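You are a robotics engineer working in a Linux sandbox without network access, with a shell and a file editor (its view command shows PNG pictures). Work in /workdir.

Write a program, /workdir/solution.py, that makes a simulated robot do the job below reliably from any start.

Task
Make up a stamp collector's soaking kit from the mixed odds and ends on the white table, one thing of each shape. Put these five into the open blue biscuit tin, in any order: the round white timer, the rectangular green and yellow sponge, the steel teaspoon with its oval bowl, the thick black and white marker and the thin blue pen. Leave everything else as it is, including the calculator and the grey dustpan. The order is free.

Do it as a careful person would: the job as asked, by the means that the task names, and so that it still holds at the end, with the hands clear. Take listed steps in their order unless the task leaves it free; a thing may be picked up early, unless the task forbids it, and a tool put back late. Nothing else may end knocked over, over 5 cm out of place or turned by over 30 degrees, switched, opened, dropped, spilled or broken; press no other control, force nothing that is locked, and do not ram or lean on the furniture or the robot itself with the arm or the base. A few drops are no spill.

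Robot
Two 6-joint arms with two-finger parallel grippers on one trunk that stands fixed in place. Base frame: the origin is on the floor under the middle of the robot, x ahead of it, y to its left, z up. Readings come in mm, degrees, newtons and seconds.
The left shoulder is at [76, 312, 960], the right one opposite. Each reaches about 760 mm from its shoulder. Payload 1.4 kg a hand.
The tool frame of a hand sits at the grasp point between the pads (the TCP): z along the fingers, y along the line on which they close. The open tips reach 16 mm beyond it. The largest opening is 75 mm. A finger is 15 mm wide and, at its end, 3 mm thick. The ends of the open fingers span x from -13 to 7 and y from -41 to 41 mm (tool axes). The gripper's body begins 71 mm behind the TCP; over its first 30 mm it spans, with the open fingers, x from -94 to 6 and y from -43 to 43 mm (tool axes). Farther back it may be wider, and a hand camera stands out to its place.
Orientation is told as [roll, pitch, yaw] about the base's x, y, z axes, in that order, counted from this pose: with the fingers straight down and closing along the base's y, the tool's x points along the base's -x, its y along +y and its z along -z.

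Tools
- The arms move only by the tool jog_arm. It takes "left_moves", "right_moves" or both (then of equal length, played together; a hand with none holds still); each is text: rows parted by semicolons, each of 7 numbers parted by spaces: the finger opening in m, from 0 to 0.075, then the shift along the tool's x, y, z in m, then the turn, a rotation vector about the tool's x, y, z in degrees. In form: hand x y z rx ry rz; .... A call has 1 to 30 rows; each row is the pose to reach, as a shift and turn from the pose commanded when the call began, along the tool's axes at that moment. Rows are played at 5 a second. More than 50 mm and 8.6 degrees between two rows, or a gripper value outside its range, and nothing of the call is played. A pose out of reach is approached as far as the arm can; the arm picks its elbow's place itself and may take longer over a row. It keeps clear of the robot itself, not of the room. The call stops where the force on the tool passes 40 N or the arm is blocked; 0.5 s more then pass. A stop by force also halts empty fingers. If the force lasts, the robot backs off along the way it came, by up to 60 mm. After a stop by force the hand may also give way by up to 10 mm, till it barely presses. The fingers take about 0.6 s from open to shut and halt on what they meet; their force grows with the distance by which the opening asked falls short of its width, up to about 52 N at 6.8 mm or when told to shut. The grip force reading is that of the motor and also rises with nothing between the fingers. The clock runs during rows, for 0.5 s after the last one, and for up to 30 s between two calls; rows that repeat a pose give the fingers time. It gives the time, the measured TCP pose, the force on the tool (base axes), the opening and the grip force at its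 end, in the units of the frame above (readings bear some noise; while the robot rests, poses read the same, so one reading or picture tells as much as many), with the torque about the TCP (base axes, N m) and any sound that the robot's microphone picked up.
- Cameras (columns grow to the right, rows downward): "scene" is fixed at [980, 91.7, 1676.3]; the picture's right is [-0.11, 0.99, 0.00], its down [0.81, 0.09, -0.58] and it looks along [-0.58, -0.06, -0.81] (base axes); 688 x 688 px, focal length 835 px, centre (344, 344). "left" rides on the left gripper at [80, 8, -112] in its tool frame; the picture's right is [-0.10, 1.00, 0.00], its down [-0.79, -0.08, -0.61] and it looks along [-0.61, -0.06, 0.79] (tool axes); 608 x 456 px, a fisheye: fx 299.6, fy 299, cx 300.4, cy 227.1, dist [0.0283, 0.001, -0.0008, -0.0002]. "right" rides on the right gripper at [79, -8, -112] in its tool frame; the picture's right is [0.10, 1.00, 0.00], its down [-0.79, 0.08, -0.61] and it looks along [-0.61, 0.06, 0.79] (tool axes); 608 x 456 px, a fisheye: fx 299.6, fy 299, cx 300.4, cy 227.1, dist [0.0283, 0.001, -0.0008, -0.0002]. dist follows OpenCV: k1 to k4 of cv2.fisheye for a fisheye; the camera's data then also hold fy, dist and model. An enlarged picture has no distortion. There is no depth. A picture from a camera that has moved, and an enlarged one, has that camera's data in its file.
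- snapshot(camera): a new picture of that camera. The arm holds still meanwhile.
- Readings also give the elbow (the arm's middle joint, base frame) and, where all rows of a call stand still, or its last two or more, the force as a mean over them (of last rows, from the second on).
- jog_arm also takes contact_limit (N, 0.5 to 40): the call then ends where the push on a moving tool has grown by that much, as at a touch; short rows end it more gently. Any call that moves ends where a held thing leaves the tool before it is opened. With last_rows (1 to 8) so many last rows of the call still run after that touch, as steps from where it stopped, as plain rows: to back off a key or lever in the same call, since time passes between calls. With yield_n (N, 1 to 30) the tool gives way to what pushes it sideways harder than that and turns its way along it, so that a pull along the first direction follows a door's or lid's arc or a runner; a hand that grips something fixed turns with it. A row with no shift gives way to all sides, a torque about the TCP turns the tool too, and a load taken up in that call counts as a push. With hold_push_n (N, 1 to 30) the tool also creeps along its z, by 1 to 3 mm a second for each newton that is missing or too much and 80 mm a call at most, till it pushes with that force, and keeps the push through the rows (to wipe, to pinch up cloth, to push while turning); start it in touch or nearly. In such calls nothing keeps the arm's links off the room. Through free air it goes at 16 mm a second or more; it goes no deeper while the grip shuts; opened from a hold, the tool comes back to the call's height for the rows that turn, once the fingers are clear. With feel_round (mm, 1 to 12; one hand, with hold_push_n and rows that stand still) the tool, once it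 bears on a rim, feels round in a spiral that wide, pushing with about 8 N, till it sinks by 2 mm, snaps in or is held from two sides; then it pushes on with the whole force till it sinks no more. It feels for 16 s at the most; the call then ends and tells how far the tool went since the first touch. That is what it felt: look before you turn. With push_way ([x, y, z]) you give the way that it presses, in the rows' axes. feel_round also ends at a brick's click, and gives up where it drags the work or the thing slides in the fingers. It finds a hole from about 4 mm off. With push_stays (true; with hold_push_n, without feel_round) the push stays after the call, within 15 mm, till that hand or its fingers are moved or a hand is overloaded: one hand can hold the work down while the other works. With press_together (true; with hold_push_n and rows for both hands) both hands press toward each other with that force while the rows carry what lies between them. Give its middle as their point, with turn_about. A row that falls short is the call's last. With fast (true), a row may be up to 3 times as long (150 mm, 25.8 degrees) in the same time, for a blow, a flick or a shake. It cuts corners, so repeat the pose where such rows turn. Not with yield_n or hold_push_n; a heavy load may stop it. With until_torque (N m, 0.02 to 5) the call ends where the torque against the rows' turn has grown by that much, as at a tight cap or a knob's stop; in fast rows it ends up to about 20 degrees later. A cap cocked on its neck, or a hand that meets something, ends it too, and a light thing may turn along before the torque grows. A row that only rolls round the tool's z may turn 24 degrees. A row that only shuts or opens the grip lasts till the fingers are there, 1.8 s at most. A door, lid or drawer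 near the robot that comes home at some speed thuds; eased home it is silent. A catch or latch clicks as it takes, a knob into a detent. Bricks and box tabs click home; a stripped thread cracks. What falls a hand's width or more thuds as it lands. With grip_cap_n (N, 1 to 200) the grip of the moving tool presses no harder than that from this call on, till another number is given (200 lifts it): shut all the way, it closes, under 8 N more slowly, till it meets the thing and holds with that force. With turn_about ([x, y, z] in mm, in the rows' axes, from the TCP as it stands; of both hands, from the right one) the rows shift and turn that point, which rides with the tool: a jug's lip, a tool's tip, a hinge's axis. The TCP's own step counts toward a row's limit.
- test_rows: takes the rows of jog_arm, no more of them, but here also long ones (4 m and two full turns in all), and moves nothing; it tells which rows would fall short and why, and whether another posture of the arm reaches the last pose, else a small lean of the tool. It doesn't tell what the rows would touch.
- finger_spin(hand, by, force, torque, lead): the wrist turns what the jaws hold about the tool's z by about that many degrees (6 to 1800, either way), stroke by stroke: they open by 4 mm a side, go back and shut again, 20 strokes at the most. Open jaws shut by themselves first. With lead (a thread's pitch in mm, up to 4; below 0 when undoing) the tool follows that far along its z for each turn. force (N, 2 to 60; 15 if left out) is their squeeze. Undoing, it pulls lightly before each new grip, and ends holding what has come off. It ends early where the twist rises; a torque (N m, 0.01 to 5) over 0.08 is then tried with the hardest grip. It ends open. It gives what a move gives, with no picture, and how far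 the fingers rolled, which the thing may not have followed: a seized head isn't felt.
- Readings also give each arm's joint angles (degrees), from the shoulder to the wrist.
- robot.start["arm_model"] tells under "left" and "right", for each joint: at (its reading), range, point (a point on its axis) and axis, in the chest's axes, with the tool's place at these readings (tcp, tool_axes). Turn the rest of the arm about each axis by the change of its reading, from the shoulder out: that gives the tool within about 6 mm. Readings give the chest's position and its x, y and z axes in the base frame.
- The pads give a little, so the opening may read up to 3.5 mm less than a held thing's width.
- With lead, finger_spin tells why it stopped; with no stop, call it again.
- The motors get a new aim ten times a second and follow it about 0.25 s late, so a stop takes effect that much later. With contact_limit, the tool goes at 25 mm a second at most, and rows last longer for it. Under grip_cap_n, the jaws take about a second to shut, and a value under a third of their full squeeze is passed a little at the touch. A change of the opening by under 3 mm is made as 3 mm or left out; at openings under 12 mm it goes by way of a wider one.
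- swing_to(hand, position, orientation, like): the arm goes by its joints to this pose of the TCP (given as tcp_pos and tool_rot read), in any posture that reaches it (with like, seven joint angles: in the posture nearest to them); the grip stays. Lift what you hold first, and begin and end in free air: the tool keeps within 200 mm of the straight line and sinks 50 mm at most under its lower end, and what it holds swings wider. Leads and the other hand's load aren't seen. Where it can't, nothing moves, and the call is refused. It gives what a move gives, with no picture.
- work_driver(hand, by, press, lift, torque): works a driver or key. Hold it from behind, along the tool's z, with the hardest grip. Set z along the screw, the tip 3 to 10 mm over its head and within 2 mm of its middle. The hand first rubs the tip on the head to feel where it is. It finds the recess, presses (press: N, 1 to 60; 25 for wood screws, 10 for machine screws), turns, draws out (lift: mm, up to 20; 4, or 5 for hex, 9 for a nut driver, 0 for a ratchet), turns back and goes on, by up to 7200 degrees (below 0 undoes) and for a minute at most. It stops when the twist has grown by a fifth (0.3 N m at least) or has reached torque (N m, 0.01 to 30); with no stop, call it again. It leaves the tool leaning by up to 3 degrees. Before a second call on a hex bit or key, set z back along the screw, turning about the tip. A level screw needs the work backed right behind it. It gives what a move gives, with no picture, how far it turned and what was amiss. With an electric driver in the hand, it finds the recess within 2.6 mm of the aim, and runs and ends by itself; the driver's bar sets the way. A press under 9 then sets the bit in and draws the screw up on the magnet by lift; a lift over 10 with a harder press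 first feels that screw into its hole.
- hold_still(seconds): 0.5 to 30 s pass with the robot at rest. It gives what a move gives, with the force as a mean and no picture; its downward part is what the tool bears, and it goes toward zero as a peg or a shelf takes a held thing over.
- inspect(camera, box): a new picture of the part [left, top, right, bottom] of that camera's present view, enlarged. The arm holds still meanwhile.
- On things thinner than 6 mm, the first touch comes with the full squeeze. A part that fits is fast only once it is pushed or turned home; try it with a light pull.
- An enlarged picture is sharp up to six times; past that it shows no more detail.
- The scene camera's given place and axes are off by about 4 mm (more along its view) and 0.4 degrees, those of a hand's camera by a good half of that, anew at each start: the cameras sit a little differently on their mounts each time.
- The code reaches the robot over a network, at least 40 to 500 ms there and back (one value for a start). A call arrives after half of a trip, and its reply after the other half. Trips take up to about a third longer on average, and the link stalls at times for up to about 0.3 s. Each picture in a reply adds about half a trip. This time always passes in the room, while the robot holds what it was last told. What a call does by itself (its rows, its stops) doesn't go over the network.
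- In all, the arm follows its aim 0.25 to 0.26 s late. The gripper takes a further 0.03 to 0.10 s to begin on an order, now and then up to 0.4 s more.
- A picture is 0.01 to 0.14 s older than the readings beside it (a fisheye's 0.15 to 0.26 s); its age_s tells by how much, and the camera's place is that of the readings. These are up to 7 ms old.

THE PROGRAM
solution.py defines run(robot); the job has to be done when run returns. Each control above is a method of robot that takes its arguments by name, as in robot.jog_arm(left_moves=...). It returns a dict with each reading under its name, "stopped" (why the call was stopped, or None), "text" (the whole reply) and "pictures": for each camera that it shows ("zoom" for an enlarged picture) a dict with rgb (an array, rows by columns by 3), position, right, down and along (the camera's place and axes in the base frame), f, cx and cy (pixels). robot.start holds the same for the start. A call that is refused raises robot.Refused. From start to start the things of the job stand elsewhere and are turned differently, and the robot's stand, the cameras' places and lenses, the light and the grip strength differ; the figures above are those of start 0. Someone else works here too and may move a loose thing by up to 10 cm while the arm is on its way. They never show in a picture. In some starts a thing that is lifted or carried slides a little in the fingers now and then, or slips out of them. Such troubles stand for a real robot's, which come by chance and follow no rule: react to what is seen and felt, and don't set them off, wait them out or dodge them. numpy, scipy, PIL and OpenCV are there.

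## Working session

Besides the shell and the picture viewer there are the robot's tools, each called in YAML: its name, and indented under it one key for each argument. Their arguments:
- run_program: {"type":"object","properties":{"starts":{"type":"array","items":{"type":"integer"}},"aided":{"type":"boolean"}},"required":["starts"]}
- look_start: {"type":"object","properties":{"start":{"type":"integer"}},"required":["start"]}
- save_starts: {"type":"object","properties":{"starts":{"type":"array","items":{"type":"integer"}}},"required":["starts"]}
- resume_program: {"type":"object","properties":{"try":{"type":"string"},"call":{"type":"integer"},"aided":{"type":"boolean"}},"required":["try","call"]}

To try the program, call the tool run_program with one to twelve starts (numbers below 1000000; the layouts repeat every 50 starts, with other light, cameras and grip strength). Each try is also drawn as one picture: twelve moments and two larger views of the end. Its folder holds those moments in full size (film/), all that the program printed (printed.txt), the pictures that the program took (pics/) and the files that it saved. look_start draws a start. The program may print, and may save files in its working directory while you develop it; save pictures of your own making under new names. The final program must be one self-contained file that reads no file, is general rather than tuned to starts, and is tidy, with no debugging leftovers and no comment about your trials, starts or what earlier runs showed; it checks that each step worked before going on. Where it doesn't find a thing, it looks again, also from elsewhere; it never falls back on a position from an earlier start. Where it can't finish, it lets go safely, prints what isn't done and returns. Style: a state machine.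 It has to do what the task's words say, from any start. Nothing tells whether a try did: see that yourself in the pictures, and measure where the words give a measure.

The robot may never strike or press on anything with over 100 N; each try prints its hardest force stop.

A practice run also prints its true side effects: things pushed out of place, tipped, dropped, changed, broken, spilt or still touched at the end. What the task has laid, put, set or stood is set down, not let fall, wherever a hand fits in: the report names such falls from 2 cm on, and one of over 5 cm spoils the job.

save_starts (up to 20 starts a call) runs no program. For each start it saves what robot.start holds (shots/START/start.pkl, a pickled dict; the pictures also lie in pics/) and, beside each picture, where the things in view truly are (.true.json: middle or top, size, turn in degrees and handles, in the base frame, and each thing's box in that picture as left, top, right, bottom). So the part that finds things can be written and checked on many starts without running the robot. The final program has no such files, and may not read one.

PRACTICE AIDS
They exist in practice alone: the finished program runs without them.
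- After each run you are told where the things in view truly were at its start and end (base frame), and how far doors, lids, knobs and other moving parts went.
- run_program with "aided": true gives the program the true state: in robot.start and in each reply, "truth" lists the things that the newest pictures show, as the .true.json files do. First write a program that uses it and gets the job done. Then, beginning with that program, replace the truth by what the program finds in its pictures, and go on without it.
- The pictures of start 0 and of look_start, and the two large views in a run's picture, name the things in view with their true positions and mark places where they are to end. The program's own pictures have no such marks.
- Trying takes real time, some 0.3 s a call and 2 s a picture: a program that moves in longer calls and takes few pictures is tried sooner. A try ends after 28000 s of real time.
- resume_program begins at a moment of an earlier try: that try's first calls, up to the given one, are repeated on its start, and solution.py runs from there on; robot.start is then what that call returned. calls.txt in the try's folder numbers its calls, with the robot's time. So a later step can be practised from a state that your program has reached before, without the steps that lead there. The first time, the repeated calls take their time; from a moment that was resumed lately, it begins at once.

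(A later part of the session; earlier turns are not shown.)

```bash
cd /workdir && ls && cat build.sh && wc -l src/*.py && diff -rq src src_bak_056; diff final_057.py solution.py | head -80
```

```text
a.log
b.log
ba.pkl
ba.py
brief.sh
build.sh
cal2.py
crop.py
debug.py
debug_old.py
dev0.py
ends.py
errs.pkl
errs.py
exp_cling.py
exp_creep.py
final_043.py
final_048.py
final_055.py
final_057.py
fing.py
fing2.py
fing3.py
geo.py
geo2.py
handerr.py
lib.py
mk_marker_set.py
mk_pan_set.py
mk_resume.py
mk_spoon_crops.py
mk_spoon_set.py
mk_worlds.py
mont.py
p.py
p_h.py
p_tidy.py
patch.py
pics
replay.py
runs
s0.log
s1.log
sfalse_src.pkl
sfalse_src_bak_055.pkl
shots
solution.py
sp.py
spoonset0.pkl
spoonset1.pkl
src
src_bak_029
src_bak_032
src_bak_034
src_bak_042
src_bak_047
src_bak_053
src_bak_055
src_bak_056
src_v1
src_v2
src_v3
start0
stat_aim.py
stat_app.py
stat_bank.py
stat_edge.py
stat_held.py
stat_roll.py
strack_src.pkl
strack_src_bak_055.pkl
t.py
t1.py
t2.py
t3.py
t87.py
t_623.py
t_715.py
t_830.py
t_830b.py
t_830c.py
t_corner.py
t_edge.py
t_far.py
t_flip.py
t_fun.py
t_fun2.py
t_hover.py
t_marker.py
t_mcue.py
t_mcue_rep.py
t_moved.py
t_moved.sh
t_mset.py
t_mview.py
t_mview2.py
t_pan.py
t_pan2.py
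t_pan3.py
t_pan3.sh
t_panfit.py
t_pantilt.py
t_pen.py
t_pl.py
t_sblend.py
t_sedge.py
t_sedge2.py
t_sedge3.py
t_sfalse.py
t_skew.py
t_smodel.py
t_snag.py
t_sset.py
t_strack.py
t_strack_rep.py
t_sweep.py
t_var.sh
t_wall.py
tab.py
test_false.py
test_held.py
test_held2.py
test_held3.py
test_plan.py
test_scene.py
test_spoon.py
test_world.py
truecam.py
v1.py
v2.py
v3.py
v4.py
view_pics.py
worlds0.pkl
worlds1.pkl
x_bank.py
x_fun.py
x_stop.py
x_stop2.py
x_stop3.py
z1.py
z2.py
#!/bin/bash
cd /workdir
python3 - "$1" <<'PY'
import glob, sys, ast
text = "\n\n\n".join(open(f).read().strip("\n") for f in sorted(glob.glob("src/[a-z]_*.py"))) + "\n"
if sys.argv[1] != "final":
    text += open("debug.py").read()
ast.parse(text)
open("solution.py", "w").write(text)
PY
   92 src/a_geom.py
   84 src/b_shapes.py
  267 src/c_vision.py
  108 src/d_body.py
  312 src/e_world.py
  254 src/f_plan.py
  205 src/g_arm.py
  362 src/h_job.py
 1684 total
1688a1689,1710
> 
> 
> def run(robot):
>     job = Job(robot); arm = job.arm
>     def grey(r): return cv2.cvtColor(r["pictures"]["right"]["rgb"], cv2.COLOR_RGB2GRAY)
>     def flow(a, b):
>         p = cv2.goodFeaturesToTrack(b[:190], 60, 0.05, 8)
>         q, ok, _ = cv2.calcOpticalFlowPyrLK(b, a, p, None, winSize=(25, 25), maxLevel=4)
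>         return float(np.percentile(np.linalg.norm(q - p, axis=2)[ok > 0], 60))
>     spots = [(15, 480, 170, 35), (-3, 380, 110, 38), (30, 400, 170, 25), (5, 330, 120, 25)]
>     for wait in (0, 0.5, 0, 0.5):
>         out = []
>         for s in spots:
>             arm.follow(np.array([[*s, 0.0, 0.0]]), 38.0)
>             end = arm.reading
>             if wait: robot.hold_still(seconds=wait)
>             a = robot.snapshot(camera="right"); arm.note(a); first = arm.reading
>             robot.hold_still(seconds=1.5)
>             b = robot.snapshot(camera="right"); arm.note(b)
>             out.append("%.1f px (age %.2f; crept %.1f, %.1f mm)" % (flow(grey(a), grey(b)), a["pictures"]["right"]["age_s"], np.linalg.norm((first - end)[:3, 3]), np.linalg.norm((arm.reading - first)[:3, 3])))
>         print("wait", wait, *out, sep=" | ")
>     arm.park()
```

```bash
cd /workdir && cat src/g_arm.py
```

```text
# ---------------------------------------------------------------- moving an arm

PARKED = {"left": np.array([40.0, 300, 230, 10, 0, 0]), "right": np.array([-40.0, 300, 230, 10, 0, 0])}
ROWS_PER_CALL = 24
UNSEEN_CLUTTER = 25.0
STICKING = 26.0    # the most that joint friction swallows of a move
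LIGHT_TOUCH = 5.0  # how far the command may lie beyond what the hand touches
LOWEST_EYE = TABLE + 105  # from lower down, a hand's camera sees flat things too much from the side
WELL_IN_VIEW = 50.0       # a thing that lies farther along the tool's x runs out of the picture
HELD_SPREAD = np.array([1.0, 4, 1.5, 1.5, 1, 1.5])
SWINGS = (-10, 10, -20, 20, -32, 32, -45, 45)


class Trouble(Exception):
    """A step didn't work."""


class Arm:
    """One arm with its gripper and camera. Moves are counted from where it is read to be, so its lag cancels."""

    def __init__(self, robot, side, world):
        self.robot, self.side, self.world = robot, side, world
        self.opening = FULL_OPENING
        self.load, self.held = None, None  # the form of the thing in the hand, and its pose in tool axes
        self.parked = side == "left"
        self.note(robot.start)
        view = View(robot.start["pictures"][side])
        self.told_mount = inverse(self.reading) @ view.camera
        self.mount = shifted(self.told_mount, -finger_offset(view.seen_from(self.told_mount), self.gap))

    def note(self, reply):
        self.reading = pose(turn("xyz", reply[f"{self.side}_tool_rot"]) @ FINGERS_DOWN, reply[f"{self.side}_tcp_pos"])
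        self.gap = reply[f"{self.side}_finger_gap"]

    @property
    def tool(self):
        return self.world.corrected(self.side, self.reading)

    @property
    def tips(self):
        return apply(self.tool, fingertips(self.gap))

    def points(self):
        """Points on the hand and on what it holds, with room for that to slide down, in tool axes."""
        hand = hand_points(max(self.gap, self.opening))
        if not self.load:
            return hand
        return np.vstack([hand, apply(self.held, underside(self.load) - self.load.size[2] / 4 * UP)])

    # -- seeing

    def shot(self, box=None, white=None, picture=None):
        """A picture in tool axes, with the hand masked out. The pose of the held thing is measured in it."""
        view = View(picture or take_picture(self.robot, self.side, box), white)
        self.reading = view.camera @ inverse(self.told_mount)
        view = view.seen_from(self.mount)
        for part in hand_bodies(self.gap):
            view.block(part)
        if self.load:
            self.find_load(view)
            view.block(self.load.points(self.held))
        return Shot(self.side, view, self.reading, self.mount, self.shot)

    def look(self, on_table=(), in_tin=(), picture=None):
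        return self.world.observe(self.shot(picture=picture), on_table, in_tin)

    def find_load(self, view):
        """Measures how the held thing lies. It may have slid down, or swung about the pads."""
        about_pads, unmoved = shifted(self.held, -PAD), shifted(np.eye(4), PAD)
        shape = self.load.moved(about_pads)
        guesses = [shifted(unmoved, -slide * self.held[:3, 2]) for slide in range(7, shape.size[2] - 15, 7)]
        guesses += [pose(turn("y", swing), PAD) for swing in SWINGS if shape.period]
        still, *moved = (fit(view, shape, guess, HELD_SPREAD) for guess in (unmoved, *guesses))
        best = max(moved, key=lambda sighting: sighting.merit)
        best = best if best.merit > still.merit + 0.1 else still
        if best.beats(shape.sure):
            self.held = best.pose @ about_pads

    # -- moving

    def play(self, path, **options):
        """Plays a chain of readings that begins with the present one."""
        self.parked = False
        for first in range(0, len(path) - 1, ROWS_PER_CALL):
            steps = inverse(path[first]) @ path[first + 1:first + 1 + ROWS_PER_CALL]
            rows = np.c_[np.full(len(steps), self.opening / 1000), steps[:, :3, 3] / 1000,
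                         Rotation.from_matrix(steps[:, :3, :3]).as_rotvec(degrees=True)]
            text = ";".join(" ".join(f"{value:.5f}" for value in row) for row in rows)
            reply = self.robot.jog_arm(**{f"{self.side}_moves": text}, **options)
            self.note(reply)
            if reply["stopped"]:
                raise Trouble(f"the {self.side} arm was stopped: {reply['stopped']}")

    def follow(self, postures, step):
        """Goes through postures, as far as it can reach, in rows of about a step's length."""
        postures = np.vstack([posture(self.side, self.reading), drawn_in(self.side, postures)])
        tools = tool_in(self.side, postures)
        turns = np.degrees(Rotation.from_matrix((inverse(tools[:-1]) @ tools[1:])[:, :3, :3]).magnitude())
        turns = np.maximum(turns, abs(np.diff(postures[:, [0, 3, 4, 5]], axis=0)).max(1))
        lengths = np.linalg.norm(np.diff(tools[:, :3, 3], axis=0), axis=1)
        run = np.r_[0, np.cumsum(np.maximum(lengths / step, turns / 6.5) + 1e-6)]
        rows = np.linspace(0, run[-1], int(run[-1]) + 2)
        self.play(tool_in(self.side, np.stack([np.interp(rows, run, column) for column in postures.T], 1)))
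        self.world.loosen(self.side, ERROR_PER_ROW * np.sqrt(run[-1] * step / 30))

    def posture_for(self, tool):
        return posture(self.side, self.world.as_read(self.side, tool))

    def glide(self, tool, step=20.0):
        self.follow(self.posture_for(tool)[None], step)

    def rise(self, height):
        """Straight up until the TCP is at a height."""
        goal = shifted(self.tool, (height - self.tool[2, 3]) * UP)
        for _ in range(4):
            if self.tool[2, 3] < height - 6:
                self.glide(goal)

    def travel(self, goal):
        """Goes to a pose, over all that lies between."""
        relief = Relief(self.world, (self.tool[:3, 3] + goal[:3, 3]) / 2, 600.0, 3.0)
        postures = np.linspace(posture(self.side, self.reading), self.posture_for(goal), 25)
        points = apply(self.world.corrected(self.side, tool_in(self.side, postures)), self.points())
        ground = TABLE + UNSEEN_CLUTTER * (np.linalg.norm(goal[:2, 3] - self.tool[:2, 3]) > 70)
        lifts = np.maximum(np.maximum(relief.heights(points, 18), ground) + 22 - points[..., 2], 0).max(-1)
        lifts = np.max([np.pad(lifts, 2)[i:i + len(lifts)] for i in range(5)], axis=0)
        self.rise(self.tool[2, 3] + lifts[0])
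        postures[:, 2] += lifts
        postures[0] = posture(self.side, self.reading)
        self.follow(postures[1:], 28.0 if self.load else 38.0)
        for _ in range(3):
            miss = twist_between(self.tool, goal)
            if np.linalg.norm(miss[3:]) > 9 or np.linalg.norm(miss[:3]) > 3:
                self.glide(goal)

    def hover_over(self, tool, clearance):
        """The pose above another from which the hand can come straight down to it."""
        relief = Relief(self.world, tool[:3, 3], 300.0, 2.0)
        points = apply(tool, self.points())
        lift = (np.maximum(relief.heights(points, 22), TABLE) - points[..., 2]).max()
        return shifted(tool, max(lift + clearance, 0.0) * UP)

    def vantage_over(self, tool, target, clearance):
        """A hover over a pose, drawn back as far as is needed to have a target point well in the picture."""
        hover = self.hover_over(tool, clearance)
        hover = shifted(hover, max(LOWEST_EYE - (hover @ self.mount)[2, 3], 0.0) * UP)
        too_far = max((target - hover[:3, 3]) @ hover[:3, 0] - WELL_IN_VIEW, 0.0)
        back = hover[:3, 0] * [1, 1, 0]
        return self.hover_over(shifted(hover, too_far * back / (back @ back)), clearance)

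    def is_over(self, tool, aside, turned):
        """Whether the hand is straight above a pose, or as near to that as it can reach."""
        above = drawn_in(self.side, self.posture_for(shifted(tool, (self.tool - tool)[2, 3] * UP)))
        return np.less(separation(self.reading, tool_in(self.side, above)), (aside, turned)).all()

    def lower(self, goal, overrun, up=UP):
        """Comes down in steps to a pose, and by overrun beyond it, until it touches. Gives the height that is left."""
        def height():
            return (self.tool - goal)[:3, 3] @ up

        start, missing = height(), 0.0
        if np.linalg.norm((self.tool - goal)[:3, 3] - start * up) > 5:
            self.glide(shifted(goal, start * up))
            start = height()
        for _ in range(24):
            before = height()
            if before < 1.0 - overrun:
                break
            step = min(max(before / 2.5, 4.0), 16.0, max(before + overrun, 2.0))
            self.glide(shifted(goal, (before - step) * up), 10.0)
            gained = before - height()
            missing = missing + step - max(gained, 0.0) if gained < 0.5 * step else 0.0
            moving = start - height() > 4.0
            if missing > (np.clip(2 * before, LIGHT_TOUCH, STICKING) if moving else STICKING):
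                break
        if missing > 2 * LIGHT_TOUCH:
            self.glide(shifted(self.tool, (missing - LIGHT_TOUCH) * up))
        return height()

    def holds(self, form):
        least, most = HANDLING[form].gaps
        return least < self.gap < most

    def set_fingers(self, opening, **options):
        self.opening = opening
        self.play(np.array([self.reading] * 3), **options)

    def let_go(self, form):
        """Opens the fingers no wider than is needed."""
        self.load = None
        self.set_fingers(min(max(HANDLING[form].release, self.gap + 10, self.opening), FULL_OPENING))

    def ease_up(self, height):
        """Rises, slowly at first so that nothing comes along."""
        self.glide(shifted(self.tool, np.clip(height - self.tool[2, 3], 0, 40) * UP), 7.0)
        self.rise(height)

    def withdraw(self, height):
        self.ease_up(height)
        self.set_fingers(FULL_OPENING)

    def park(self):
        if not self.parked:
            self.travel(self.world.corrected(self.side, tool_in(self.side, PARKED[self.side])))
            self.parked = True
```

```bash
cd /workdir && cp final_057.py solution.py && cat src/h_job.py
```

```text
# ---------------------------------------------------------------- the job

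FAILURES_PER_THING, FAILURES_IN_ALL, INSPECTIONS = 8, 30, 3
DETOUR = 7.0  # the cost of taking a thing out of its turn
# Where a hand looks from in a search: its side, then the wrist's bearing and distance from the shoulder.
LOOKOUTS = (("right", 28, 290), ("right", 20, 450), ("right", -15, 360), ("left", -20, 420), ("left", -42, 300),
            ("right", 48, 380), ("left", 0, 330))
HIGH_LOOKOUT = ("right", -5, 430, 230, 20)  # with the wrist's height and the hand's tilt


class State(Enum):
    SURVEY = auto()
    CHOOSE = auto()
    SEARCH = auto()
    APPROACH = auto()
    AIM = auto()
    REACH_IN = auto()
    GRIP = auto()
    LIFT = auto()
    CARRY = auto()
    SET_DOWN = auto()
    SHED = auto()
    VERIFY = auto()
    RECOVER = auto()
    INSPECT = auto()
    GIVE_UP = auto()
    REPORT = auto()
    DONE = auto()


class Goal(Enum):
    """Where a held thing is to be laid."""
    TIN = auto()
    RELAY = auto()
    BACK = auto()


class Job:
    """The state machine. Each state is the method of its name, which gives the next state."""

    def __init__(self, robot):
        self.robot, self.world = robot, World()
        self.scene = SceneCamera(robot, self.world)
        self.arms = {side: Arm(robot, side, self.world) for side in SHOULDERS}
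        self.arm, self.thing = self.arms["right"], KIT[0]
        self.chosen_grip = self.place = self.hover_height = None
        self.goals = []  # the goals left to try for the thing in hand, the next one first
        self.hard_to_see = set()  # the things that the hand's camera has missed or misread from close by
        self.failures, self.relays, self.inspections = Counter(), Counter(), 0

    def run(self):
        state = State.SURVEY
        while state is not State.DONE:
            try:
                state = getattr(self, state.name.lower())()
            except Exception as trouble:  # a failed step, a refused call or a fault: the hand draws back in any case
                print(f"{state.name.lower()}, {self.thing.name}: {trouble}")
                self.failures[self.thing] += 1
                if state is State.GIVE_UP:
                    state = State.REPORT
                else:
                    state = State.RECOVER if self.failures.total() < FAILURES_IN_ALL else State.GIVE_UP

    # -- helpers

    @property
    def form(self):
        return self.world.form[self.thing]

    def unknown(self):
        return [thing for thing in SHAPES if thing not in self.world.at]

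    def lost(self):
        """The things that might have fallen into the tin."""
        return self.world.touched.intersection(self.unknown())

    def in_the_way(self, thing):
        """A sponge that stands on edge in the middle of the tin leaves no room for the timer."""
        world = self.world
        upright = world.packed(thing) and world.form[thing] is SPONGE_ON_EDGE
        return upright and not world.packed(TIMER) and separation(world.at[thing], world.at[TIN])[0] < 40

    def take_arm(self, side):
        for other in self.arms.values():
            if other.side != side:
                other.park()
        self.arm = self.arms[side]

    def park_arms(self):
        for arm in self.arms.values():
            arm.park()

    def go_to_lookout(self, side, azimuth, distance, height=130, tilt=28):
        self.take_arm(side)
        self.arm.travel(tool_in(side, np.array([azimuth, distance, height, tilt, 0.0, 0.0])))

    def check_load(self):
        if not self.arm.holds(self.form):
            raise Trouble(f"not held: the fingers stand at {self.arm.gap:.0f} mm")

    def come_down(self, tool, overrun, tolerance):
        left_over = self.arm.lower(tool, overrun)
        if left_over > tolerance:
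            raise Trouble(f"the hand met something {left_over:.0f} mm early")

    def vantage(self):
        clearance = 26.0 + 20 * min(self.failures[self.thing], 2)
        return self.arm.vantage_over(self.chosen_grip.entry, self.world.at[self.thing][:3, 3], clearance)

    def place_for_load(self):
        goal, arm = self.goals[0], self.arm
        if goal is Goal.BACK:
            return Place(0.0, self.chosen_grip.tool, self.chosen_grip.tool @ arm.held, 0.0)
        return plan_place(self.world, arm.side, self.thing, arm.held, goal is Goal.TIN)

    # -- states

    def survey(self):
        """Finds the things in the pictures of the start."""
        pictures = self.robot.start["pictures"]
        self.scene.look([thing for thing in SHAPES if thing is not SPOON], picture=pictures["scene"])
        for side in ("right", "left"):
            self.arms[side].look(self.unknown(), picture=pictures[side])
        if FUNNEL not in self.world.at:  # it is tall enough to be in the hand's way
            self.go_to_lookout(*HIGH_LOOKOUT)
            self.arm.look(self.unknown())
        return State.CHOOSE

    def choose(self):
        """Picks the next thing, the hand and the grip. A thing that is hard to grip waits for those around it."""
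        self.chosen_grip = None
        pending = [thing for thing in KIT if (not self.world.packed(thing) or self.in_the_way(thing))
                   and self.failures[thing] < FAILURES_PER_THING]
        if not pending:
            return State.INSPECT
        pending.sort(key=lambda thing: (thing is TIMER, self.failures[thing] // 4))
        self.thing = pending[0]
        if self.thing not in self.world.at or TIN not in self.world.at:
            return State.SEARCH
        best, best_cost = None, np.inf
        for thing in pending:
            detour = DETOUR * (thing is not pending[0])
            if thing in self.world.at and detour < best_cost:
                tin_allowed = thing is not TIMER or len(pending) == 1  # it would be in the hand's way there
                move = plan_move(self.world, thing, tin_allowed, self.relays[thing] <= self.failures[thing])
                if move and move.grip.cost + detour < best_cost:
                    self.thing, best, best_cost = thing, move, move.grip.cost + detour
        if best is None:
            del self.world.at[self.thing]
            raise Trouble("no way to grip it and to lay it down")
        self.chosen_grip = best.grip
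        self.goals = [Goal.TIN, Goal.TIN] * best.to_tin + [Goal.RELAY, Goal.RELAY, Goal.BACK]
        self.take_arm(best.grip.side)
        return State.APPROACH

    def search(self):
        """Looks for the thing and the tin with the fixed camera, then with the hands from one place after another."""
        def found_by(camera):
            camera.look(self.unknown(), self.lost())
            return self.thing in self.world.at and TIN in self.world.at

        self.park_arms()
        if found_by(self.scene):
            return State.CHOOSE
        for lookout in LOOKOUTS:
            self.go_to_lookout(*lookout)
            if found_by(self.arm):
                return State.CHOOSE
        self.failures[self.thing] += 2
        raise Trouble("not found")

    def approach(self):
        """Hovers over the thing until the hand's own picture puts it right under the grip."""
        arm, thing = self.arm, self.thing
        self.world.loosen(PAN, JOSTLED)  # its walls are in the fingers' way, and are best measured from close by
        for _ in range(4):
            arm.travel(self.vantage())
            if thing not in arm.look([thing]):
                del self.world.at[thing]
                raise Trouble("not where it was")
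            before = self.chosen_grip
            alike = [grip for grip in grips(self.world, arm.side, thing) if np.allclose(grip.held, before.held)]
            if not alike:
                return State.CHOOSE
            self.chosen_grip = min(alike, key=lambda grip: grip.cost + separation(grip.tool, before.tool)[1] / 8)
            if self.chosen_grip.cost > before.cost + 4:
                return State.CHOOSE
            if arm.is_over(self.vantage(), 22, 8):
                return State.AIM
        raise Trouble("the hand doesn't settle over it")

    def aim(self):
        """Comes down until the fingertips are just above the thing, and centres them on it by another picture."""
        arm, thing, form = self.arm, self.thing, self.form
        self.hover_height = arm.tool[2, 3]
        self.world.touched.add(thing)
        arm.opening = self.chosen_grip.opening
        headroom = (form.size[2] + 9 - HANDLING[form].tips) * UP
        self.come_down(shifted(self.chosen_grip.entry, headroom), 0.0, 9.0)
        sought = {thing} - self.hard_to_see
        for _ in range(3):
            before = self.world.at[thing]
            seen = sought <= arm.look(sought)
            aside, turned = separation(before, self.world.at[thing])
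            if not seen or self.form is not form or aside > 20 or (form.period and turned > 10):
                self.hard_to_see.add(thing)  # it has moved, or this view deceives: the one from above decides
                self.world.form[thing] = form
                self.world.put(thing, before, JUST_LAID)
                raise Trouble("it isn't seen as it was from above")
            tool = shifted(self.chosen_grip.tool, (self.world.at[thing] - before)[:3, 3] * [1, 1, 0])
            self.chosen_grip = self.chosen_grip._replace(tool=tool)
            entry = self.chosen_grip.entry
            if abs((arm.tool - entry)[:2, 3] @ entry[:2, 1]) < (arm.opening - HANDLING[form].width) / 6:
                break
            arm.glide(shifted(entry, headroom), 5.0)
        return State.REACH_IN if self.chosen_grip.standoff else State.GRIP

    def reach_in(self):
        """Takes a thing out of a corner: the fingers go in lengthwise, deeper as they narrow, and out the same way."""
        arm, grip, handling = self.arm, self.chosen_grip, HANDLING[self.form]
        back = -grip.tool[:3, 2]
        self.come_down(shifted(grip.entry, 6 * UP), 0.0, 9.0)
        arm.lower(shifted(grip.tool, 6 * UP), 0.0, back)
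        arm.set_fingers(handling.width + 4)
        arm.lower(arm.tool, 10.0, back)
        self.world.take_away(self.thing)
        self.world.loosen(PAN, JOSTLED)
        arm.set_fingers(0.0, grip_cap_n=handling.force)
        outside = shifted(arm.tool, grip.standoff * back)
        for _ in range(2):
            arm.glide(outside, 7.0)
        return State.LIFT

    def grip(self):
        """Comes down around the thing and shuts the fingers."""
        arm, grip, handling = self.arm, self.chosen_grip, HANDLING[self.form]
        lower_finger = (grip.opening - handling.width) / 2 * abs(grip.tool[2, 1])
        self.come_down(grip.tool, 0.0 if handling.tips else 4.0, 9.0 + lower_finger)
        if lower_finger > handling.tips + 2:  # it has met the ground early, and rises as the fingers close
            arm.set_fingers(handling.width + 9)
            arm.glide(shifted(grip.tool, -3 * UP))
        self.world.take_away(self.thing)
        arm.set_fingers(0.0, grip_cap_n=handling.force)
        return State.LIFT

    def lift(self):
        """Lifts the thing and looks how it lies in the hand."""
        arm = self.arm
        self.check_load()
        self.hard_to_see.discard(self.thing)
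        arm.load, arm.held = self.form, self.chosen_grip.held
        arm.rise(self.hover_height)
        self.check_load()
        arm.look()
        return State.CARRY

    def carry(self):
        """Hovers over the place until the hand's own picture puts it right under the thing."""
        arm, checked = self.arm, False
        for _ in range(5):
            self.place = self.place_for_load()
            if not np.isfinite(self.place.cost):
                raise Trouble("no place for it")
            if checked and arm.is_over(self.place.tool, 25, 15):
                return State.SET_DOWN
            arm.travel(arm.hover_over(self.place.tool, 24.0))
            self.check_load()
            needed = {TIN} if self.goals[0] is Goal.TIN else set()
            checked = needed <= arm.look(needed)
            if not checked:
                self.scene.look(needed)
        raise Trouble("the hand doesn't settle over its place")

    def set_down(self):
        """Lowers the thing until it rests, and lets go."""
        arm, place = self.arm, self.place
        self.hover_height = arm.tool[2, 3]
        last_try = self.goals.count(self.goals[0]) == 1
        tolerance = np.clip(HIGHEST_FALL - place.fall, 4, np.inf if last_try else 10)
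        self.come_down(place.tool, 7.0 if place.fall < 3 else 0.0, tolerance)
        self.check_load()
        at = arm.tool @ arm.held
        arm.let_go(self.form)
        if self.goals[0] is Goal.RELAY:  # a finger that brushed it on the way up could set it rolling
            arm.set_fingers(FULL_OPENING)
        self.world.put(self.thing, flat_pose(*at[:2, 3], place.at[2, 3], yaw_of(at)), JUST_LAID)
        return State.SHED if self.thing is SPONGE else State.VERIFY

    def shed(self):
        """Lifts the fingertips just clear of a soft thing. If it has caught on one of them, it is lowered again."""
        arm, low = self.arm, self.arm.tool
        rise = self.place.at[2, 3] + self.form.size[2] + 24 - arm.tips[:, 2].min()
        if self.goals[0] is Goal.TIN:  # the camera has to see over the rim
            rise = max(rise, TABLE + TIN.size[2] + 18 - (low @ arm.mount)[2, 3])
        for _ in range(5):
            arm.ease_up(low[2, 3] + rise)
            if not self.world.hangs(arm.shot(), self.thing, arm.tips):
                return State.VERIFY
            arm.lower(low, 0.0)
        raise Trouble("it hangs on a finger")

    def verify(self):
        """Draws back and looks whether the thing lies where it was laid. If not in the tin, it is sought outside."""
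        self.arm.withdraw(self.hover_height)
        if self.goals[0] is not Goal.TIN:
            self.relays[self.thing] += 1
            self.arm.look([self.thing])
        elif self.thing not in self.arm.look(in_tin=self.world.contents()):
            self.scene.look([self.thing])
        if self.in_the_way(self.thing):
            raise Trouble("it stands on edge")
        return State.CHOOSE

    def recover(self):
        """Goes on to the next goal with a thing that is still held; else draws back and looks for it."""
        arm, thing = self.arm, self.thing
        arm.set_fingers(arm.opening)
        if arm.load and arm.holds(arm.load):
            self.goals.pop(0)
            return State.CARRY if self.goals else State.GIVE_UP
        arm.let_go(self.form)
        arm.withdraw(TABLE + 140)
        for other in (PAN, TIN, *self.world.contents()):
            self.world.loosen(other, JOSTLED)
        if self.chosen_grip:
            self.world.failed_grips.append(self.chosen_grip.tool)
            if not self.world.packed(thing):
                arm.look([thing], self.world.touched & {thing})
        return State.CHOOSE

    def inspect(self):
        """Takes the hands away and makes sure that nothing of the kit lies outside the tin."""
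        packed = self.world.contents()
        self.go_to_lookout(*LOOKOUTS[0])
        self.arm.look(KIT)
        self.park_arms()
        self.scene.look((TIN, *KIT), self.lost())
        self.inspections += 1
        strayed = not set(packed) <= set(self.world.contents())
        return State.CHOOSE if strayed and self.inspections < INSPECTIONS else State.REPORT

    def give_up(self):
        """Lowers what is still held onto whatever is below it, and takes the hands away."""
        arm = self.arm
        if arm.load:
            lowest = apply(arm.tool, arm.points())[:, 2].min()
            arm.lower(shifted(arm.tool, (TABLE - lowest) * UP), 22.0)
        arm.let_go(self.form)
        arm.withdraw(TABLE + 140)
        self.park_arms()
        return State.REPORT

    def report(self):
        missing = [thing.name for thing in KIT if not self.world.packed(thing)]
        print("Not in the tin: " + ", ".join(missing) if missing else "All five things are in the tin.")
        return State.DONE


def run(robot):
    Job(robot).run()
```

```bash
cd /workdir && cat src/e_world.py; cat debug.py
```

```text
# ---------------------------------------------------------------- keeping track of the table

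KIT = (SPOON, PEN, SPONGE, MARKER, TIMER)
BULKY = (SPONGE, TIMER)  # they may lie on top of the others
LANDMARKS = (TIN, SPONGE, TIMER, MARKER, PEN, PAN, SPOON)  # the surest first
SHAPES = (FUNNEL, *LANDMARKS)
MOUTH = TIN.parts[0].points
TIN_RADIUS, TIN_FLOOR, PAN_FLOOR = 95.0, 4.0, 3.5
MAP_CELL = 4.0

# Standard deviations of twists (three angles, three shifts).
ERROR_AT_START = {"left": (3.5, 3.5, 3, 5, 5, 5), "right": (3.5, 3.5, 3, 5, 5, 5), "scene": (0.4, 0.4, 0.4, 5, 5, 7)}
ERROR_PER_ROW = np.array([0.3, 0.3, 0.25, 1.2, 1.2, 1.2])
SIGHTING_NOISE = np.array([0.4, 0.4, 0.4, 0.6, 0.6, 0.8])
NEWLY_FOUND = np.array([1.0, 1.0, 30, 40, 40, 1.2])
SEARCH_SPREAD = np.array([1.5, 1.5, 20, 20, 20, 1.5])
JUST_LAID = np.array([3.0, 3.0, 8, 8, 8, 2.5])
JOSTLED = np.array([0.0, 0.0, 2, 8, 8, 0])
ON_A_HEAP = np.array([5.0, 5.0, 20, 20, 20, 6.0])
KEPT_LEVEL = {PAN: np.array([0.15, 0.15, 1, 1, 1, 1])}  # tilted, its outline would also suit its own rim
CERTAIN = 0.8  # a match that needs no closer look
GRAZING = 0.4  # the sine of the slope of view below which any edge would do for a spoon

# A picture with the told pose of what carries its camera, the camera's pose on that, and the camera's way to take one.
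Shot = namedtuple("Shot", "camera view told mount take")


def square(at, reach):
    """The corners of an area around a pose."""
    return at[:2, 3] + [[-reach], [reach]]


def spin_range(shape, middle=0.0, reach=180.0):
    """The turns about z at which a shape is looked for."""
    if not shape.period:
        return [middle]
    reach = min(reach, shape.period / 2)
    return middle + np.arange(-np.floor(reach / 6), np.floor(reach / 6) + 1) * 6


class World:
    """A Kalman filter over the things' poses and the errors of the arms' readings and of the scene camera.

    An arm's error is a twist of its hand, in axes that turn with the arm.
    """

    def __init__(self):
        self.at = {}
        self.form = {thing: thing for thing in SHAPES}  # the way up that each thing lies
        self.touched = set()                            # the things that may have tipped over or fallen
        self.failed_grips = []                          # the poses of the hand
        self.error = {camera: np.zeros(6) for camera in ERROR_AT_START}
        self.slot = {key: slice(6 * i, 6 * i + 6) for i, key in enumerate((*SHAPES, *self.error))}
        self.covariance = np.zeros((6 * len(self.slot),) * 2)
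        for camera, spread in ERROR_AT_START.items():
            self.loosen(camera, spread)
        self.map_size = np.ceil((WORK_AREA[1] - WORK_AREA[0]) / MAP_CELL).astype(int)
        self.bare = np.zeros(self.map_size, bool)

    def loosen(self, key, spread):
        self.covariance[self.slot[key], self.slot[key]] += np.diag(np.square(spread))

    def put(self, thing, at, spread):
        self.at[thing] = at
        self.covariance[self.slot[thing], :] = self.covariance[:, self.slot[thing]] = 0.0
        self.loosen(thing, spread)

    def in_tin(self, point):
        return TIN in self.at and np.linalg.norm(point[:2] - self.at[TIN][:2, 3]) < TIN_RADIUS

    def packed(self, thing):
        return thing in KIT and thing in self.at and self.in_tin(self.at[thing][:3, 3])

    def contents(self):
        return [thing for thing in KIT if self.packed(thing)]

    def floor(self, point):
        """The height of what a thing of the kit would lie on at a point."""
        if self.in_tin(point):
            return TABLE + TIN_FLOOR
        if PAN in self.at:
            x, y, _ = apply(inverse(self.at[PAN]), point[None])[0]
            if -153 < x < 62 and abs(y) < 122:
                return TABLE + PAN_FLOOR * ramp(x, -153, -125)
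        return TABLE

    # -- readings and true poses

    @staticmethod
    def error_axes(camera, told):
        if camera == "scene":
            return np.eye(6)
        return np.kron(np.eye(2), turn("z", bearing(camera, apply(told, WRIST)[..., 0, :])))

    def corrected(self, camera, told):
        """The true pose of a hand or of the scene camera."""
        return nudged(told, self.error_axes(camera, told) @ self.error[camera])

    def as_read(self, side, tool):
        """The reading at which a hand truly has a pose."""
        told = tool
        for _ in range(2):
            told = nudged(tool, -self.error_axes(side, told) @ self.error[side])
        return told

    def slack(self, side, tool):
        return slack(side, self.as_read(side, tool))

    # -- the filter

    def sensitivity(self, shot, thing):
        """How the state moves the pose at which a thing appears in a shot."""
        carried = np.eye(6)
        carried[3:, :3] = np.radians(np.cross(np.eye(3), self.at[thing][:3, 3] - shot.told[:3, 3]).T)
        rows = np.zeros((6, len(self.covariance)))
        rows[:, self.slot[thing]] = np.eye(6)
        rows[:, self.slot[shot.camera]] = -carried @ self.error_axes(shot.camera, shot.told)
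        return rows

    def absorb(self, shot, thing, sighting, gate=np.inf):
        """Updates the state by a sighting, unless it is too unlikely."""
        q, rows = np.linalg.qr(sighting.rows)
        surprise = q.T @ sighting.gaps - rows @ twist_between(sighting.pose, self.at[thing])
        model = rows @ self.sensitivity(shot, thing)
        expected = model @ self.covariance @ model.T + rows * SIGHTING_NOISE ** 2 @ rows.T + np.eye(len(rows))
        if surprise @ np.linalg.solve(expected, surprise) > gate:
            return False
        gain = np.linalg.solve(expected, model @ self.covariance).T
        step = gain @ surprise
        self.covariance -= gain @ expected @ gain.T
        for key in self.at:
            self.at[key] = nudged(self.at[key], step[self.slot[key]])
        for key in self.error:
            self.error[key] += step[self.slot[key]]
        return True

    def relocate(self, shot, thing, form, sighting):
        """Starts afresh with a thing that is new or has been moved; what is in the tin goes with the tin."""
        position = sighting.pose[:3, 3]
        if thing is TIN and TIN in self.at:
            shift = (position - self.at[TIN][:3, 3]) * [1, 1, 0]
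            for content in self.contents():
                self.put(content, shifted(self.at[content], shift), JUST_LAID)
        if thing in KIT and self.in_tin(position):
            self.put(thing, sighting.pose, ON_A_HEAP)
        else:
            height = self.floor(position) if thing in KIT else TABLE
            level = flat_pose(*position[:2], height, yaw_of(sighting.pose))
            self.put(thing, level, NEWLY_FOUND * KEPT_LEVEL.get(thing, 1))
        self.form[thing] = form
        self.absorb(shot, thing, sighting)

    # -- finding things in a shot

    def view_of(self, shot):
        return shot.view.seen_from(self.corrected(shot.camera, shot.told) @ shot.mount)

    def view_toward(self, shot, thing):
        """The view with what stands in front of a known thing masked out."""
        view = self.view_of(shot)
        distance = np.linalg.norm(self.at[thing][:3, 3] - view.eye)
        if self.packed(thing):
            view.open *= view.cover(apply(self.at[TIN], MOUTH), 1)
        for other in {TIN, *BULKY} & set(self.at) - {thing}:
            nested = TIN in (thing, other) and (self.packed(thing) or self.packed(other))
            if not nested and np.linalg.norm(self.at[other][:3, 3] - view.eye) < distance:
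                view.block(self.form[other].points(self.at[other]), 2)
        return view

    def guesses(self, shot, view, thing, reversible):
        """Likely apparent poses of a known thing, each with the spread that is left about it."""
        at, form, model = self.at[thing], self.form[thing], self.sensitivity(shot, thing)
        doubt = model @ self.covariance @ model.T + np.diag(SIGHTING_NOISE ** 2)
        ray = at[:3, 3] - view.eye
        level = np.c_[np.zeros((3, 2)), [0, 0, 1], np.eye(3, 2) * [[1], [1], [0]], np.r_[-ray[:2] / ray[2], 0]]
        level = level if form.period else level[:2]
        expected = level @ doubt @ level.T
        gain = np.linalg.solve(expected + 2 * np.eye(len(level)), level @ doubt).T
        spread = 2 * np.sqrt(np.diag(doubt))
        yield at, spread
        if reversible and form in (PEN, MARKER):
            yield at @ flat_pose(2 * form.parts[0].points[:, 0].mean(), 0.0, 0.0, 180), spread
        reach = 3 * np.sqrt(np.diag(expected)[:2, None].T) + 8
        for found in candidates(view, form, at[:2, 3] + [[-1], [1]] * reach, at[2, 3],
                                spin_range(form, yaw_of(at), 1.5 * spread[2]))[:2]:
            offset = np.r_[found[:2, 3] - at[:2, 3], wrapped(yaw_of(found) - yaw_of(at))]
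            yield nudged(at, gain @ offset[:len(level)]), spread

    def hangs(self, shot, thing, tips):
        """Whether a thing appears lifted and against one of the fingertips, rather than where it lay."""
        view, at, form = self.view_toward(shot, thing), self.at[thing], self.form[thing]
        lift = tips[:, 2].min() + PAD[2] - at[2, 3] - form.size[2]
        guesses = shifted(at, grid((-6, 6), (-6, 6), (0, lift)))
        best = max((fit(view, form, guess, ON_A_HEAP) for guess in guesses), key=lambda s: s.merit)
        touching = view.read(view.cover(form.points(best.pose), 14), view.project(tips)[None]).any()
        return touching and best.beats(0.8 * form.sure) and best.pose[2, 3] - at[2, 3] > 0.55 * lift

    def track(self, shot, thing, may_have_moved):
        """Looks for a thing near where it should be, and tells whether it is there."""
        view, at, form = self.view_toward(shot, thing), self.at[thing], self.form[thing]
        border = np.vstack([outline.points for outline in outlines(form, at, view.eye, 6.0)])
        if view.read(view.open, view.project(border)[None]).mean() < 0.25 or view.pixel_size(at[:3, 3]) > 2.2:
            return False
        guesses = self.guesses(shot, view, thing, may_have_moved)
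        best = max((fit(view, form, *guess) for guess in guesses), key=lambda s: s.merit)
        if best.beats(0.8 * form.sure) and self.absorb(shot, thing, best, gate=35.0):
            return True
        if not best.beats(max(form.sure, 0.65)):
            return False
        self.loosen(shot.camera, ERROR_AT_START[shot.camera])  # it may be the camera that has moved
        if may_have_moved:
            self.relocate(shot, thing, form, best)
        return may_have_moved

    def hunches(self, shot, thing, forms, area, inside, margin):
        """The likeliest forms and sightings of a thing all over an area, inside the tin or outside it."""
        view = self.view_of(shot)
        if inside:
            view.open *= view.cover(apply(self.at[TIN], MOUTH), 1)
        for other, at in self.at.items():
            nested = (other is TIN and inside) or (thing is TIN and self.packed(other))
            see_into = other is PAN and thing is not SPOON  # the pan's bright edges look like a spoon's handle
            beneath = inside and thing in BULKY and other in KIT and other not in BULKY
            if other is not thing and not (nested or see_into or beneath):
                for part in self.form[other].parts:
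                    view.block(apply(at, part.points), 1)
            if other is FUNNEL and thing is SPOON:  # glass glints like steel
                view.block(apply(at, JAR), 1)
        found, spread = [], ON_A_HEAP if inside else SEARCH_SPREAD * KEPT_LEVEL.get(thing, 1)
        for form in forms:
            for at in candidates(view, form, area, TABLE + inside * TIN_FLOOR, spin_range(form))[:6]:
                if thing in KIT:
                    at = shifted(at, (self.floor(at[:3, 3]) - at[2, 3]) * UP)
                sighting = fit(view, form, fit(view, form, at, spread).pose, spread)
                where = sighting.pose[:3, 3]
                in_place = thing not in KIT or self.in_tin(where) == inside
                clear = view.pixel_size(where) < 2.0 and view.shows(form.parts[0].points, sighting.pose) > 0.3
                flattened = thing is SPOON and unit(view.eye - where)[2] < GRAZING
                if in_place and clear and not flattened and sighting.beats(form.sure + margin):
                    found.append((form, sighting))
        return sorted(found, key=lambda item: 0.7 * item[0].sure - item[1].merit)

    def search(self, shot, thing, area, inside):
        """Looks for a thing inside or outside the tin, enlarging what is doubtful. Tells whether it was found."""
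        unlikely = self.packed(thing) and not inside if thing in KIT else thing in self.at
        margin = 0.15 * unlikely
        forms = (thing, *OTHER_FORMS.get(thing, ())) if thing in self.touched else (thing,)
        for form, sighting in self.hunches(shot, thing, forms, area, inside, margin - 0.17)[:3]:
            source = shot
            if thing in KIT and sighting.match < CERTAIN + margin:
                source = shot.take(self.view_of(shot).box_around(form.points(sighting.pose)), shot.view.white)
                closer = self.hunches(source, thing, (form,), square(sighting.pose, 25), inside, margin)
                sighting = closer[0][1] if closer else None
            if sighting and sighting.beats(form.sure + margin):
                self.relocate(source, thing, form, sighting)
                return True
        return False

    def observe(self, shot, on_table=(), in_tin=()):
        """Updates the known things by a shot and searches it for the named ones. Gives those that it shows."""
        named = (*on_table, *in_tin)
        seen = {thing for thing in LANDMARKS if thing in self.at and self.track(shot, thing, thing in named)}
        for thing in SHAPES:
            searches = []
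            if thing in on_table and (thing not in seen or self.packed(thing)):
                if thing in self.at and not self.packed(thing):
                    searches.append((square(self.at[thing], 110), False))
                searches.append((WORK_AREA, False))
            if thing in in_tin and thing not in seen and TIN in self.at:
                searches.append((square(self.at[TIN], TIN_RADIUS), True))
            if any(self.search(shot, thing, area, inside) for area, inside in searches):
                seen.add(thing)
        if len(seen) >= 2 and TIN in self.at:
            self.note_bare_table(self.view_of(shot))
        return seen

    def take_away(self, thing):
        """Forgets where a thing lay. The gap that it made in the bare table closes."""
        cells = np.round((self.form[thing].points(self.at.pop(thing))[:, :2] - WORK_AREA[0]) / MAP_CELL)
        bare = self.bare.astype(np.uint8)
        footprint = cv2.fillConvexPoly(np.zeros_like(bare), cv2.convexHull(cells[:, ::-1].astype(np.int32)), 1)
        self.bare |= (cv2.dilate(footprint, disc(5)) & cv2.morphologyEx(bare, cv2.MORPH_CLOSE, disc(8))) > 0

    def note_bare_table(self, view):
        spots = WORK_AREA[0] + MAP_CELL * grid(*map(range, self.map_size))
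        points = np.c_[spots, np.full(len(spots), TABLE)].reshape(*self.map_size, 3)
        near = np.linalg.norm(points - view.eye, axis=2) < min(2.0 * view.picture["f"], 2.5 * (view.eye[2] - TABLE))
        light = near & (view.read(view.cues["table"][0] * view.open, view.project(points)) > 0.7)
        _, patches = cv2.connectedComponents(cv2.erode(light.astype(np.uint8), np.ones((3, 3))))
        beside_tin = np.linalg.norm(points[..., :2] - self.at[TIN][:2, 3], axis=2) < TIN_RADIUS + 50
        table = np.isin(patches, patches[beside_tin & (patches > 0)])
        self.bare |= cv2.dilate(table.astype(np.uint8), np.ones((3, 3))) > 0


def take_picture(robot, camera, box=None):
    if box:
        return robot.inspect(camera=camera, box=box)["pictures"]["zoom"]
    return robot.snapshot(camera=camera)["pictures"][camera]


class SceneCamera:
    def __init__(self, robot, world):
        self.robot, self.world = robot, world

    def shot(self, box=None, white=None, picture=None):
        view = View(picture or take_picture(self.robot, "scene", box), white)
        return Shot("scene", view, view.camera, np.eye(4), self.shot)

    def look(self, on_table=(), in_tin=(), picture=None):
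        return self.world.observe(self.shot(picture=picture), on_table, in_tin)




# ================= development wrapper (not part of the final program)
import time as _time, traceback as _tb, pickle as _pk
np.set_printoptions(suppress=True, linewidth=200, precision=1)
_out = None; _job = None; _truth = {}; _n = [0]; _shots = []
def _log(*a): print(*a, file=_out, flush=True)
_NAMES={'biscuit tin':TIN,'kitchen timer':TIMER,'sponge':SPONGE,'marker pen':MARKER,'pen':PEN,'teaspoon':SPOON}
class _Robot:
    def __init__(s, r): s.r = r; s.start = r.start; s.Refused = r.Refused
    def __getattr__(s, name):
        def call(**kw):
            rep = getattr(s.r, name)(**kw); _n[0] += 1
            for t in rep.get('truth') or []:
                if t['name'] in _NAMES and 'centre' in t: _truth[_NAMES[t['name']]] = t
            s.last = rep
            if rep.get('stopped'): _log('   STOP', rep['stopped'], '|', rep['text'][:400].replace('\n',' '))
            elif 'sound' in rep.get('text','') or 'heard' in rep.get('text',''): _log('   SOUND', [l for l in rep['text'].split('\n') if 'sound' in l or 'heard' in l])
            return rep
        return call
def _wrap(cls, name, after=None, before=None):
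    f = getattr(cls, name)
    def g(self, *a, **k):
        m = before(self, *a, **k) if before else None
        r = f(self, *a, **k)
        if after: after(self, r, m, *a, **k)
        return r
    setattr(cls, name, g)
for _s in State:
    if _s is not State.DONE:
        _wrap(Job, _s.name.lower(), before=lambda j, _s=_s: _log(f'[{_n[0]}] {_s.name} {j.thing.name if j.thing else ""}'))
def _desc(side, tool): return 'xyz %s post %s slack %.0f' % (tool[:3,3].round(), posture(side, tool)[3:].round(), _job.world.slack(side, tool))
_wrap(Job, 'choose', after=lambda j, r, m: _log('   grip', j.thing.name, j.chosen_grip.side, 'cost %.1f' % j.chosen_grip.cost, j.goals[0].name, _desc(j.arm.side, j.chosen_grip.tool), 'bank %.0f open %.0f standoff %.0f' % (np.degrees(np.arcsin(j.chosen_grip.tool[2,1])), j.chosen_grip.opening, j.chosen_grip.standoff)) if r is State.APPROACH else None)
def _after_carry(j, r, m):
    if r is State.SET_DOWN:
        c=j.world.at[TIN][:3,3]; q=apply(inverse(flat_pose(*c[:2],754,bearing('right',c))),j.place.at[None,:3,3])[0]
        _log('   place cost %.1f fall %.0f' % (j.place.cost, j.place.fall), q.round() if j.goals[0] is Goal.TIN else j.goals[0].name, _desc(j.arm.side, j.place.tool))
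_wrap(Job, 'carry', after=_after_carry)
_wrap(Arm, 'travel', after=lambda a, r, m, goal: _log('   travel miss', twist_between(a.tool, goal), 'goal post', a.posture_for(goal).round(), 'slack %.0f' % a.world.slack(a.side, goal), 'now', posture(a.side, a.reading).round(), 'J', a.robot.last.get(a.side + '_joint angles')))
_steps = []
def _after_lower(a, r, m, goal, over, *up):
    d = twist_between(goal, a.tool)
    _log('   lower', ' '.join(_steps), '-> left %.1f' % r, 'lat(tool)', goal[:3,:3].T @ np.r_[d[3:5],0], 'rot', goal[:3,:3].T @ d[:3], 'F', a.robot.last.get(a.side+'_force'), 'at', a.tool[:3,3].round())
_wrap(Arm, 'lower', after=_after_lower, before=lambda a, *r: _steps.clear())
_wrap(Arm, 'glide', before=lambda a, tool, *r: a.tool[2,3], after=lambda a, r, m, tool, *x: _steps.append('%.0f/%.0f' % (m - a.tool[2,3], m - tool[2,3])))
_wrap(Arm, 'set_fingers', after=lambda a, r, m, o, **k: _log('   fingers', o, '->', a.gap, 'force', a.robot.last.get(a.side+'_finger_force'), 'moved', twist_between(m, a.tool)[3:]), before=lambda a, *r, **k: a.tool)
_fits = []
_fit0 = fit
def fit(view, shape, guess, spread):
    s = _fit0(view, shape, guess, spread); _fits.append((shape, s.match, s.shown)); return s
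def _after_load(a, r, m, view):
    _log('   held', twist_between(m, a.held), 'match %.2f shown %.2f' % max((f[1:] for f in _fits), key=lambda f: f[0]*min(f[1],.7)), 'n', len(_fits), 'gap', a.gap)
_wrap(Arm, 'find_load', before=lambda a, v: (_fits.clear(), a.held.copy())[1], after=_after_load)
def _before_obs(w, shot, wanted=(), inside=()):
    _fits.clear()
    arm = _job.arms.get(shot.camera) if _job else None
    _shots.append(dict(camera=shot.camera, picture=shot.view.picture, told=shot.told, mount=shot.mount, open=shot.view.open > .5, wanted=[s.name for s in wanted], inside=[s.name for s in inside],
        at={k.name: v.copy() for k, v in w.at.items()}, error={k: v.copy() for k, v in w.error.items()}, cov=w.covariance.copy(), bare=w.bare.copy(),
        form={k.name: ((k,) + OTHER_FORMS.get(k, ())).index(v) for k, v in w.form.items()}, touched=[k.name for k in w.touched], load=arm.load.name if arm and arm.load else None, held=arm.held if arm else None, gap=arm.gap if arm else None, truth={k.name: v for k, v in _truth.items()}))
def _after_obs(w, seen, m, shot, wanted=(), inside=()):
    best = {}
    for s, mt, sh in _fits: best[s] = max(best.get(s, (0, 0)), (mt, sh), key=lambda f: f[0]*min(f[1],.7))
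    _log('   look#%d' % (len(_shots)-1), shot.camera, ' '.join(('+' if s in [w.form[x] for x in seen] else '-') + s.name[:4] + ('' if s in SHAPES else '*') + '%.2f/%.1f' % b for s, b in best.items()), 'err', w.error[shot.camera], 'TRUE tin %s' % _truth[TIN]['centre'] if TIN in _truth else '')
    v = w.view_of(shot); im = v.picture['rgb'].copy(); im[v.open < .5] //= 2
    arm = _job.arms.get(shot.camera)
    todo = [(w.form[s], at, (0,255,0) if s in seen else (255,0,0)) for s, at in w.at.items()] + ([(arm.load, arm.tool @ arm.held, (255,255,0))] if arm and arm.load else [])
    for s, at, col in todo:
        for o in outlines(s, at, v.eye, 3.0):
            for x, y in np.clip(v.project(o.points), -9, 2000): cv2.circle(im, (int(round(x)), int(round(y))), 0, col, -1)
    cv2.putText(im, str(len(_shots)-1), (4, 20), 0, .7, (255,255,0), 2)
    cv2.imwrite('look%03d.jpg' % (len(_shots)-1), im[..., ::-1], [1, 92])
_wrap(World, 'relocate', before=lambda w, shot, shape, form, g: _log('   reloc', shape.name + ('' if form is shape else ' FORM%s' % (form.size,)), g.pose[:3,3].round(), 'was', w.at[shape][:3,3].round() if shape in w.at else None, '%.2f/%.1f' % (g.match, g.shown), 'zoom' if 'model' not in shot.view.picture and shot.view.picture['f'] != _job.robot.start['pictures']['scene']['f'] else ''))
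def _after_hangs(w, r, m, shot, thing, tips):
    lift = tips[:,2].min() + 8 - w.at[thing][2,3] - 31
    _log('   hangs', r, 'lift %.0f' % lift, 'at z %.0f' % w.at[thing][2,3], ' '.join('%.2f/%.1f' % f[1:] for f in _fits), 'TRUE %s' % _truth[thing]['centre'] if thing in _truth else '')
    cv2.imwrite('hang%03d.jpg' % _n[0], shot.view.picture['rgb'][..., ::-1], [1, 92])
_wrap(World, 'hangs', before=lambda *a: _fits.clear(), after=_after_hangs)
_wrap(World, 'observe', before=_before_obs, after=_after_obs)
_print = print
def run(robot):
    global _out, _job, print
    _out = open('out.txt', 'w'); _truth.clear(); _shots.clear(); _n[0] = 0; t0 = _time.process_time()
    def print(*a, **k):
        _print(*a, **k)
        if 'file' not in k: _print('!!', *a, file=_out, flush=True)
        import sys as _sys
        e = _sys.exc_info()[1]
        if e is not None and not isinstance(e, Trouble): _print('EXC ', _tb.format_exc()[-1200:], file=_out, flush=True); _print('EXC', repr(e))
    _job = None
    try:
        _job = Job(_Robot(robot)); _job.run()
    except Exception:
        print(_tb.format_exc()[-1200:])
    _log('cpu %.0f s, calls %d' % (_time.process_time() - t0, _n[0]))
    _pk.dump(_shots, open('shots.pkl', 'wb'))
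```

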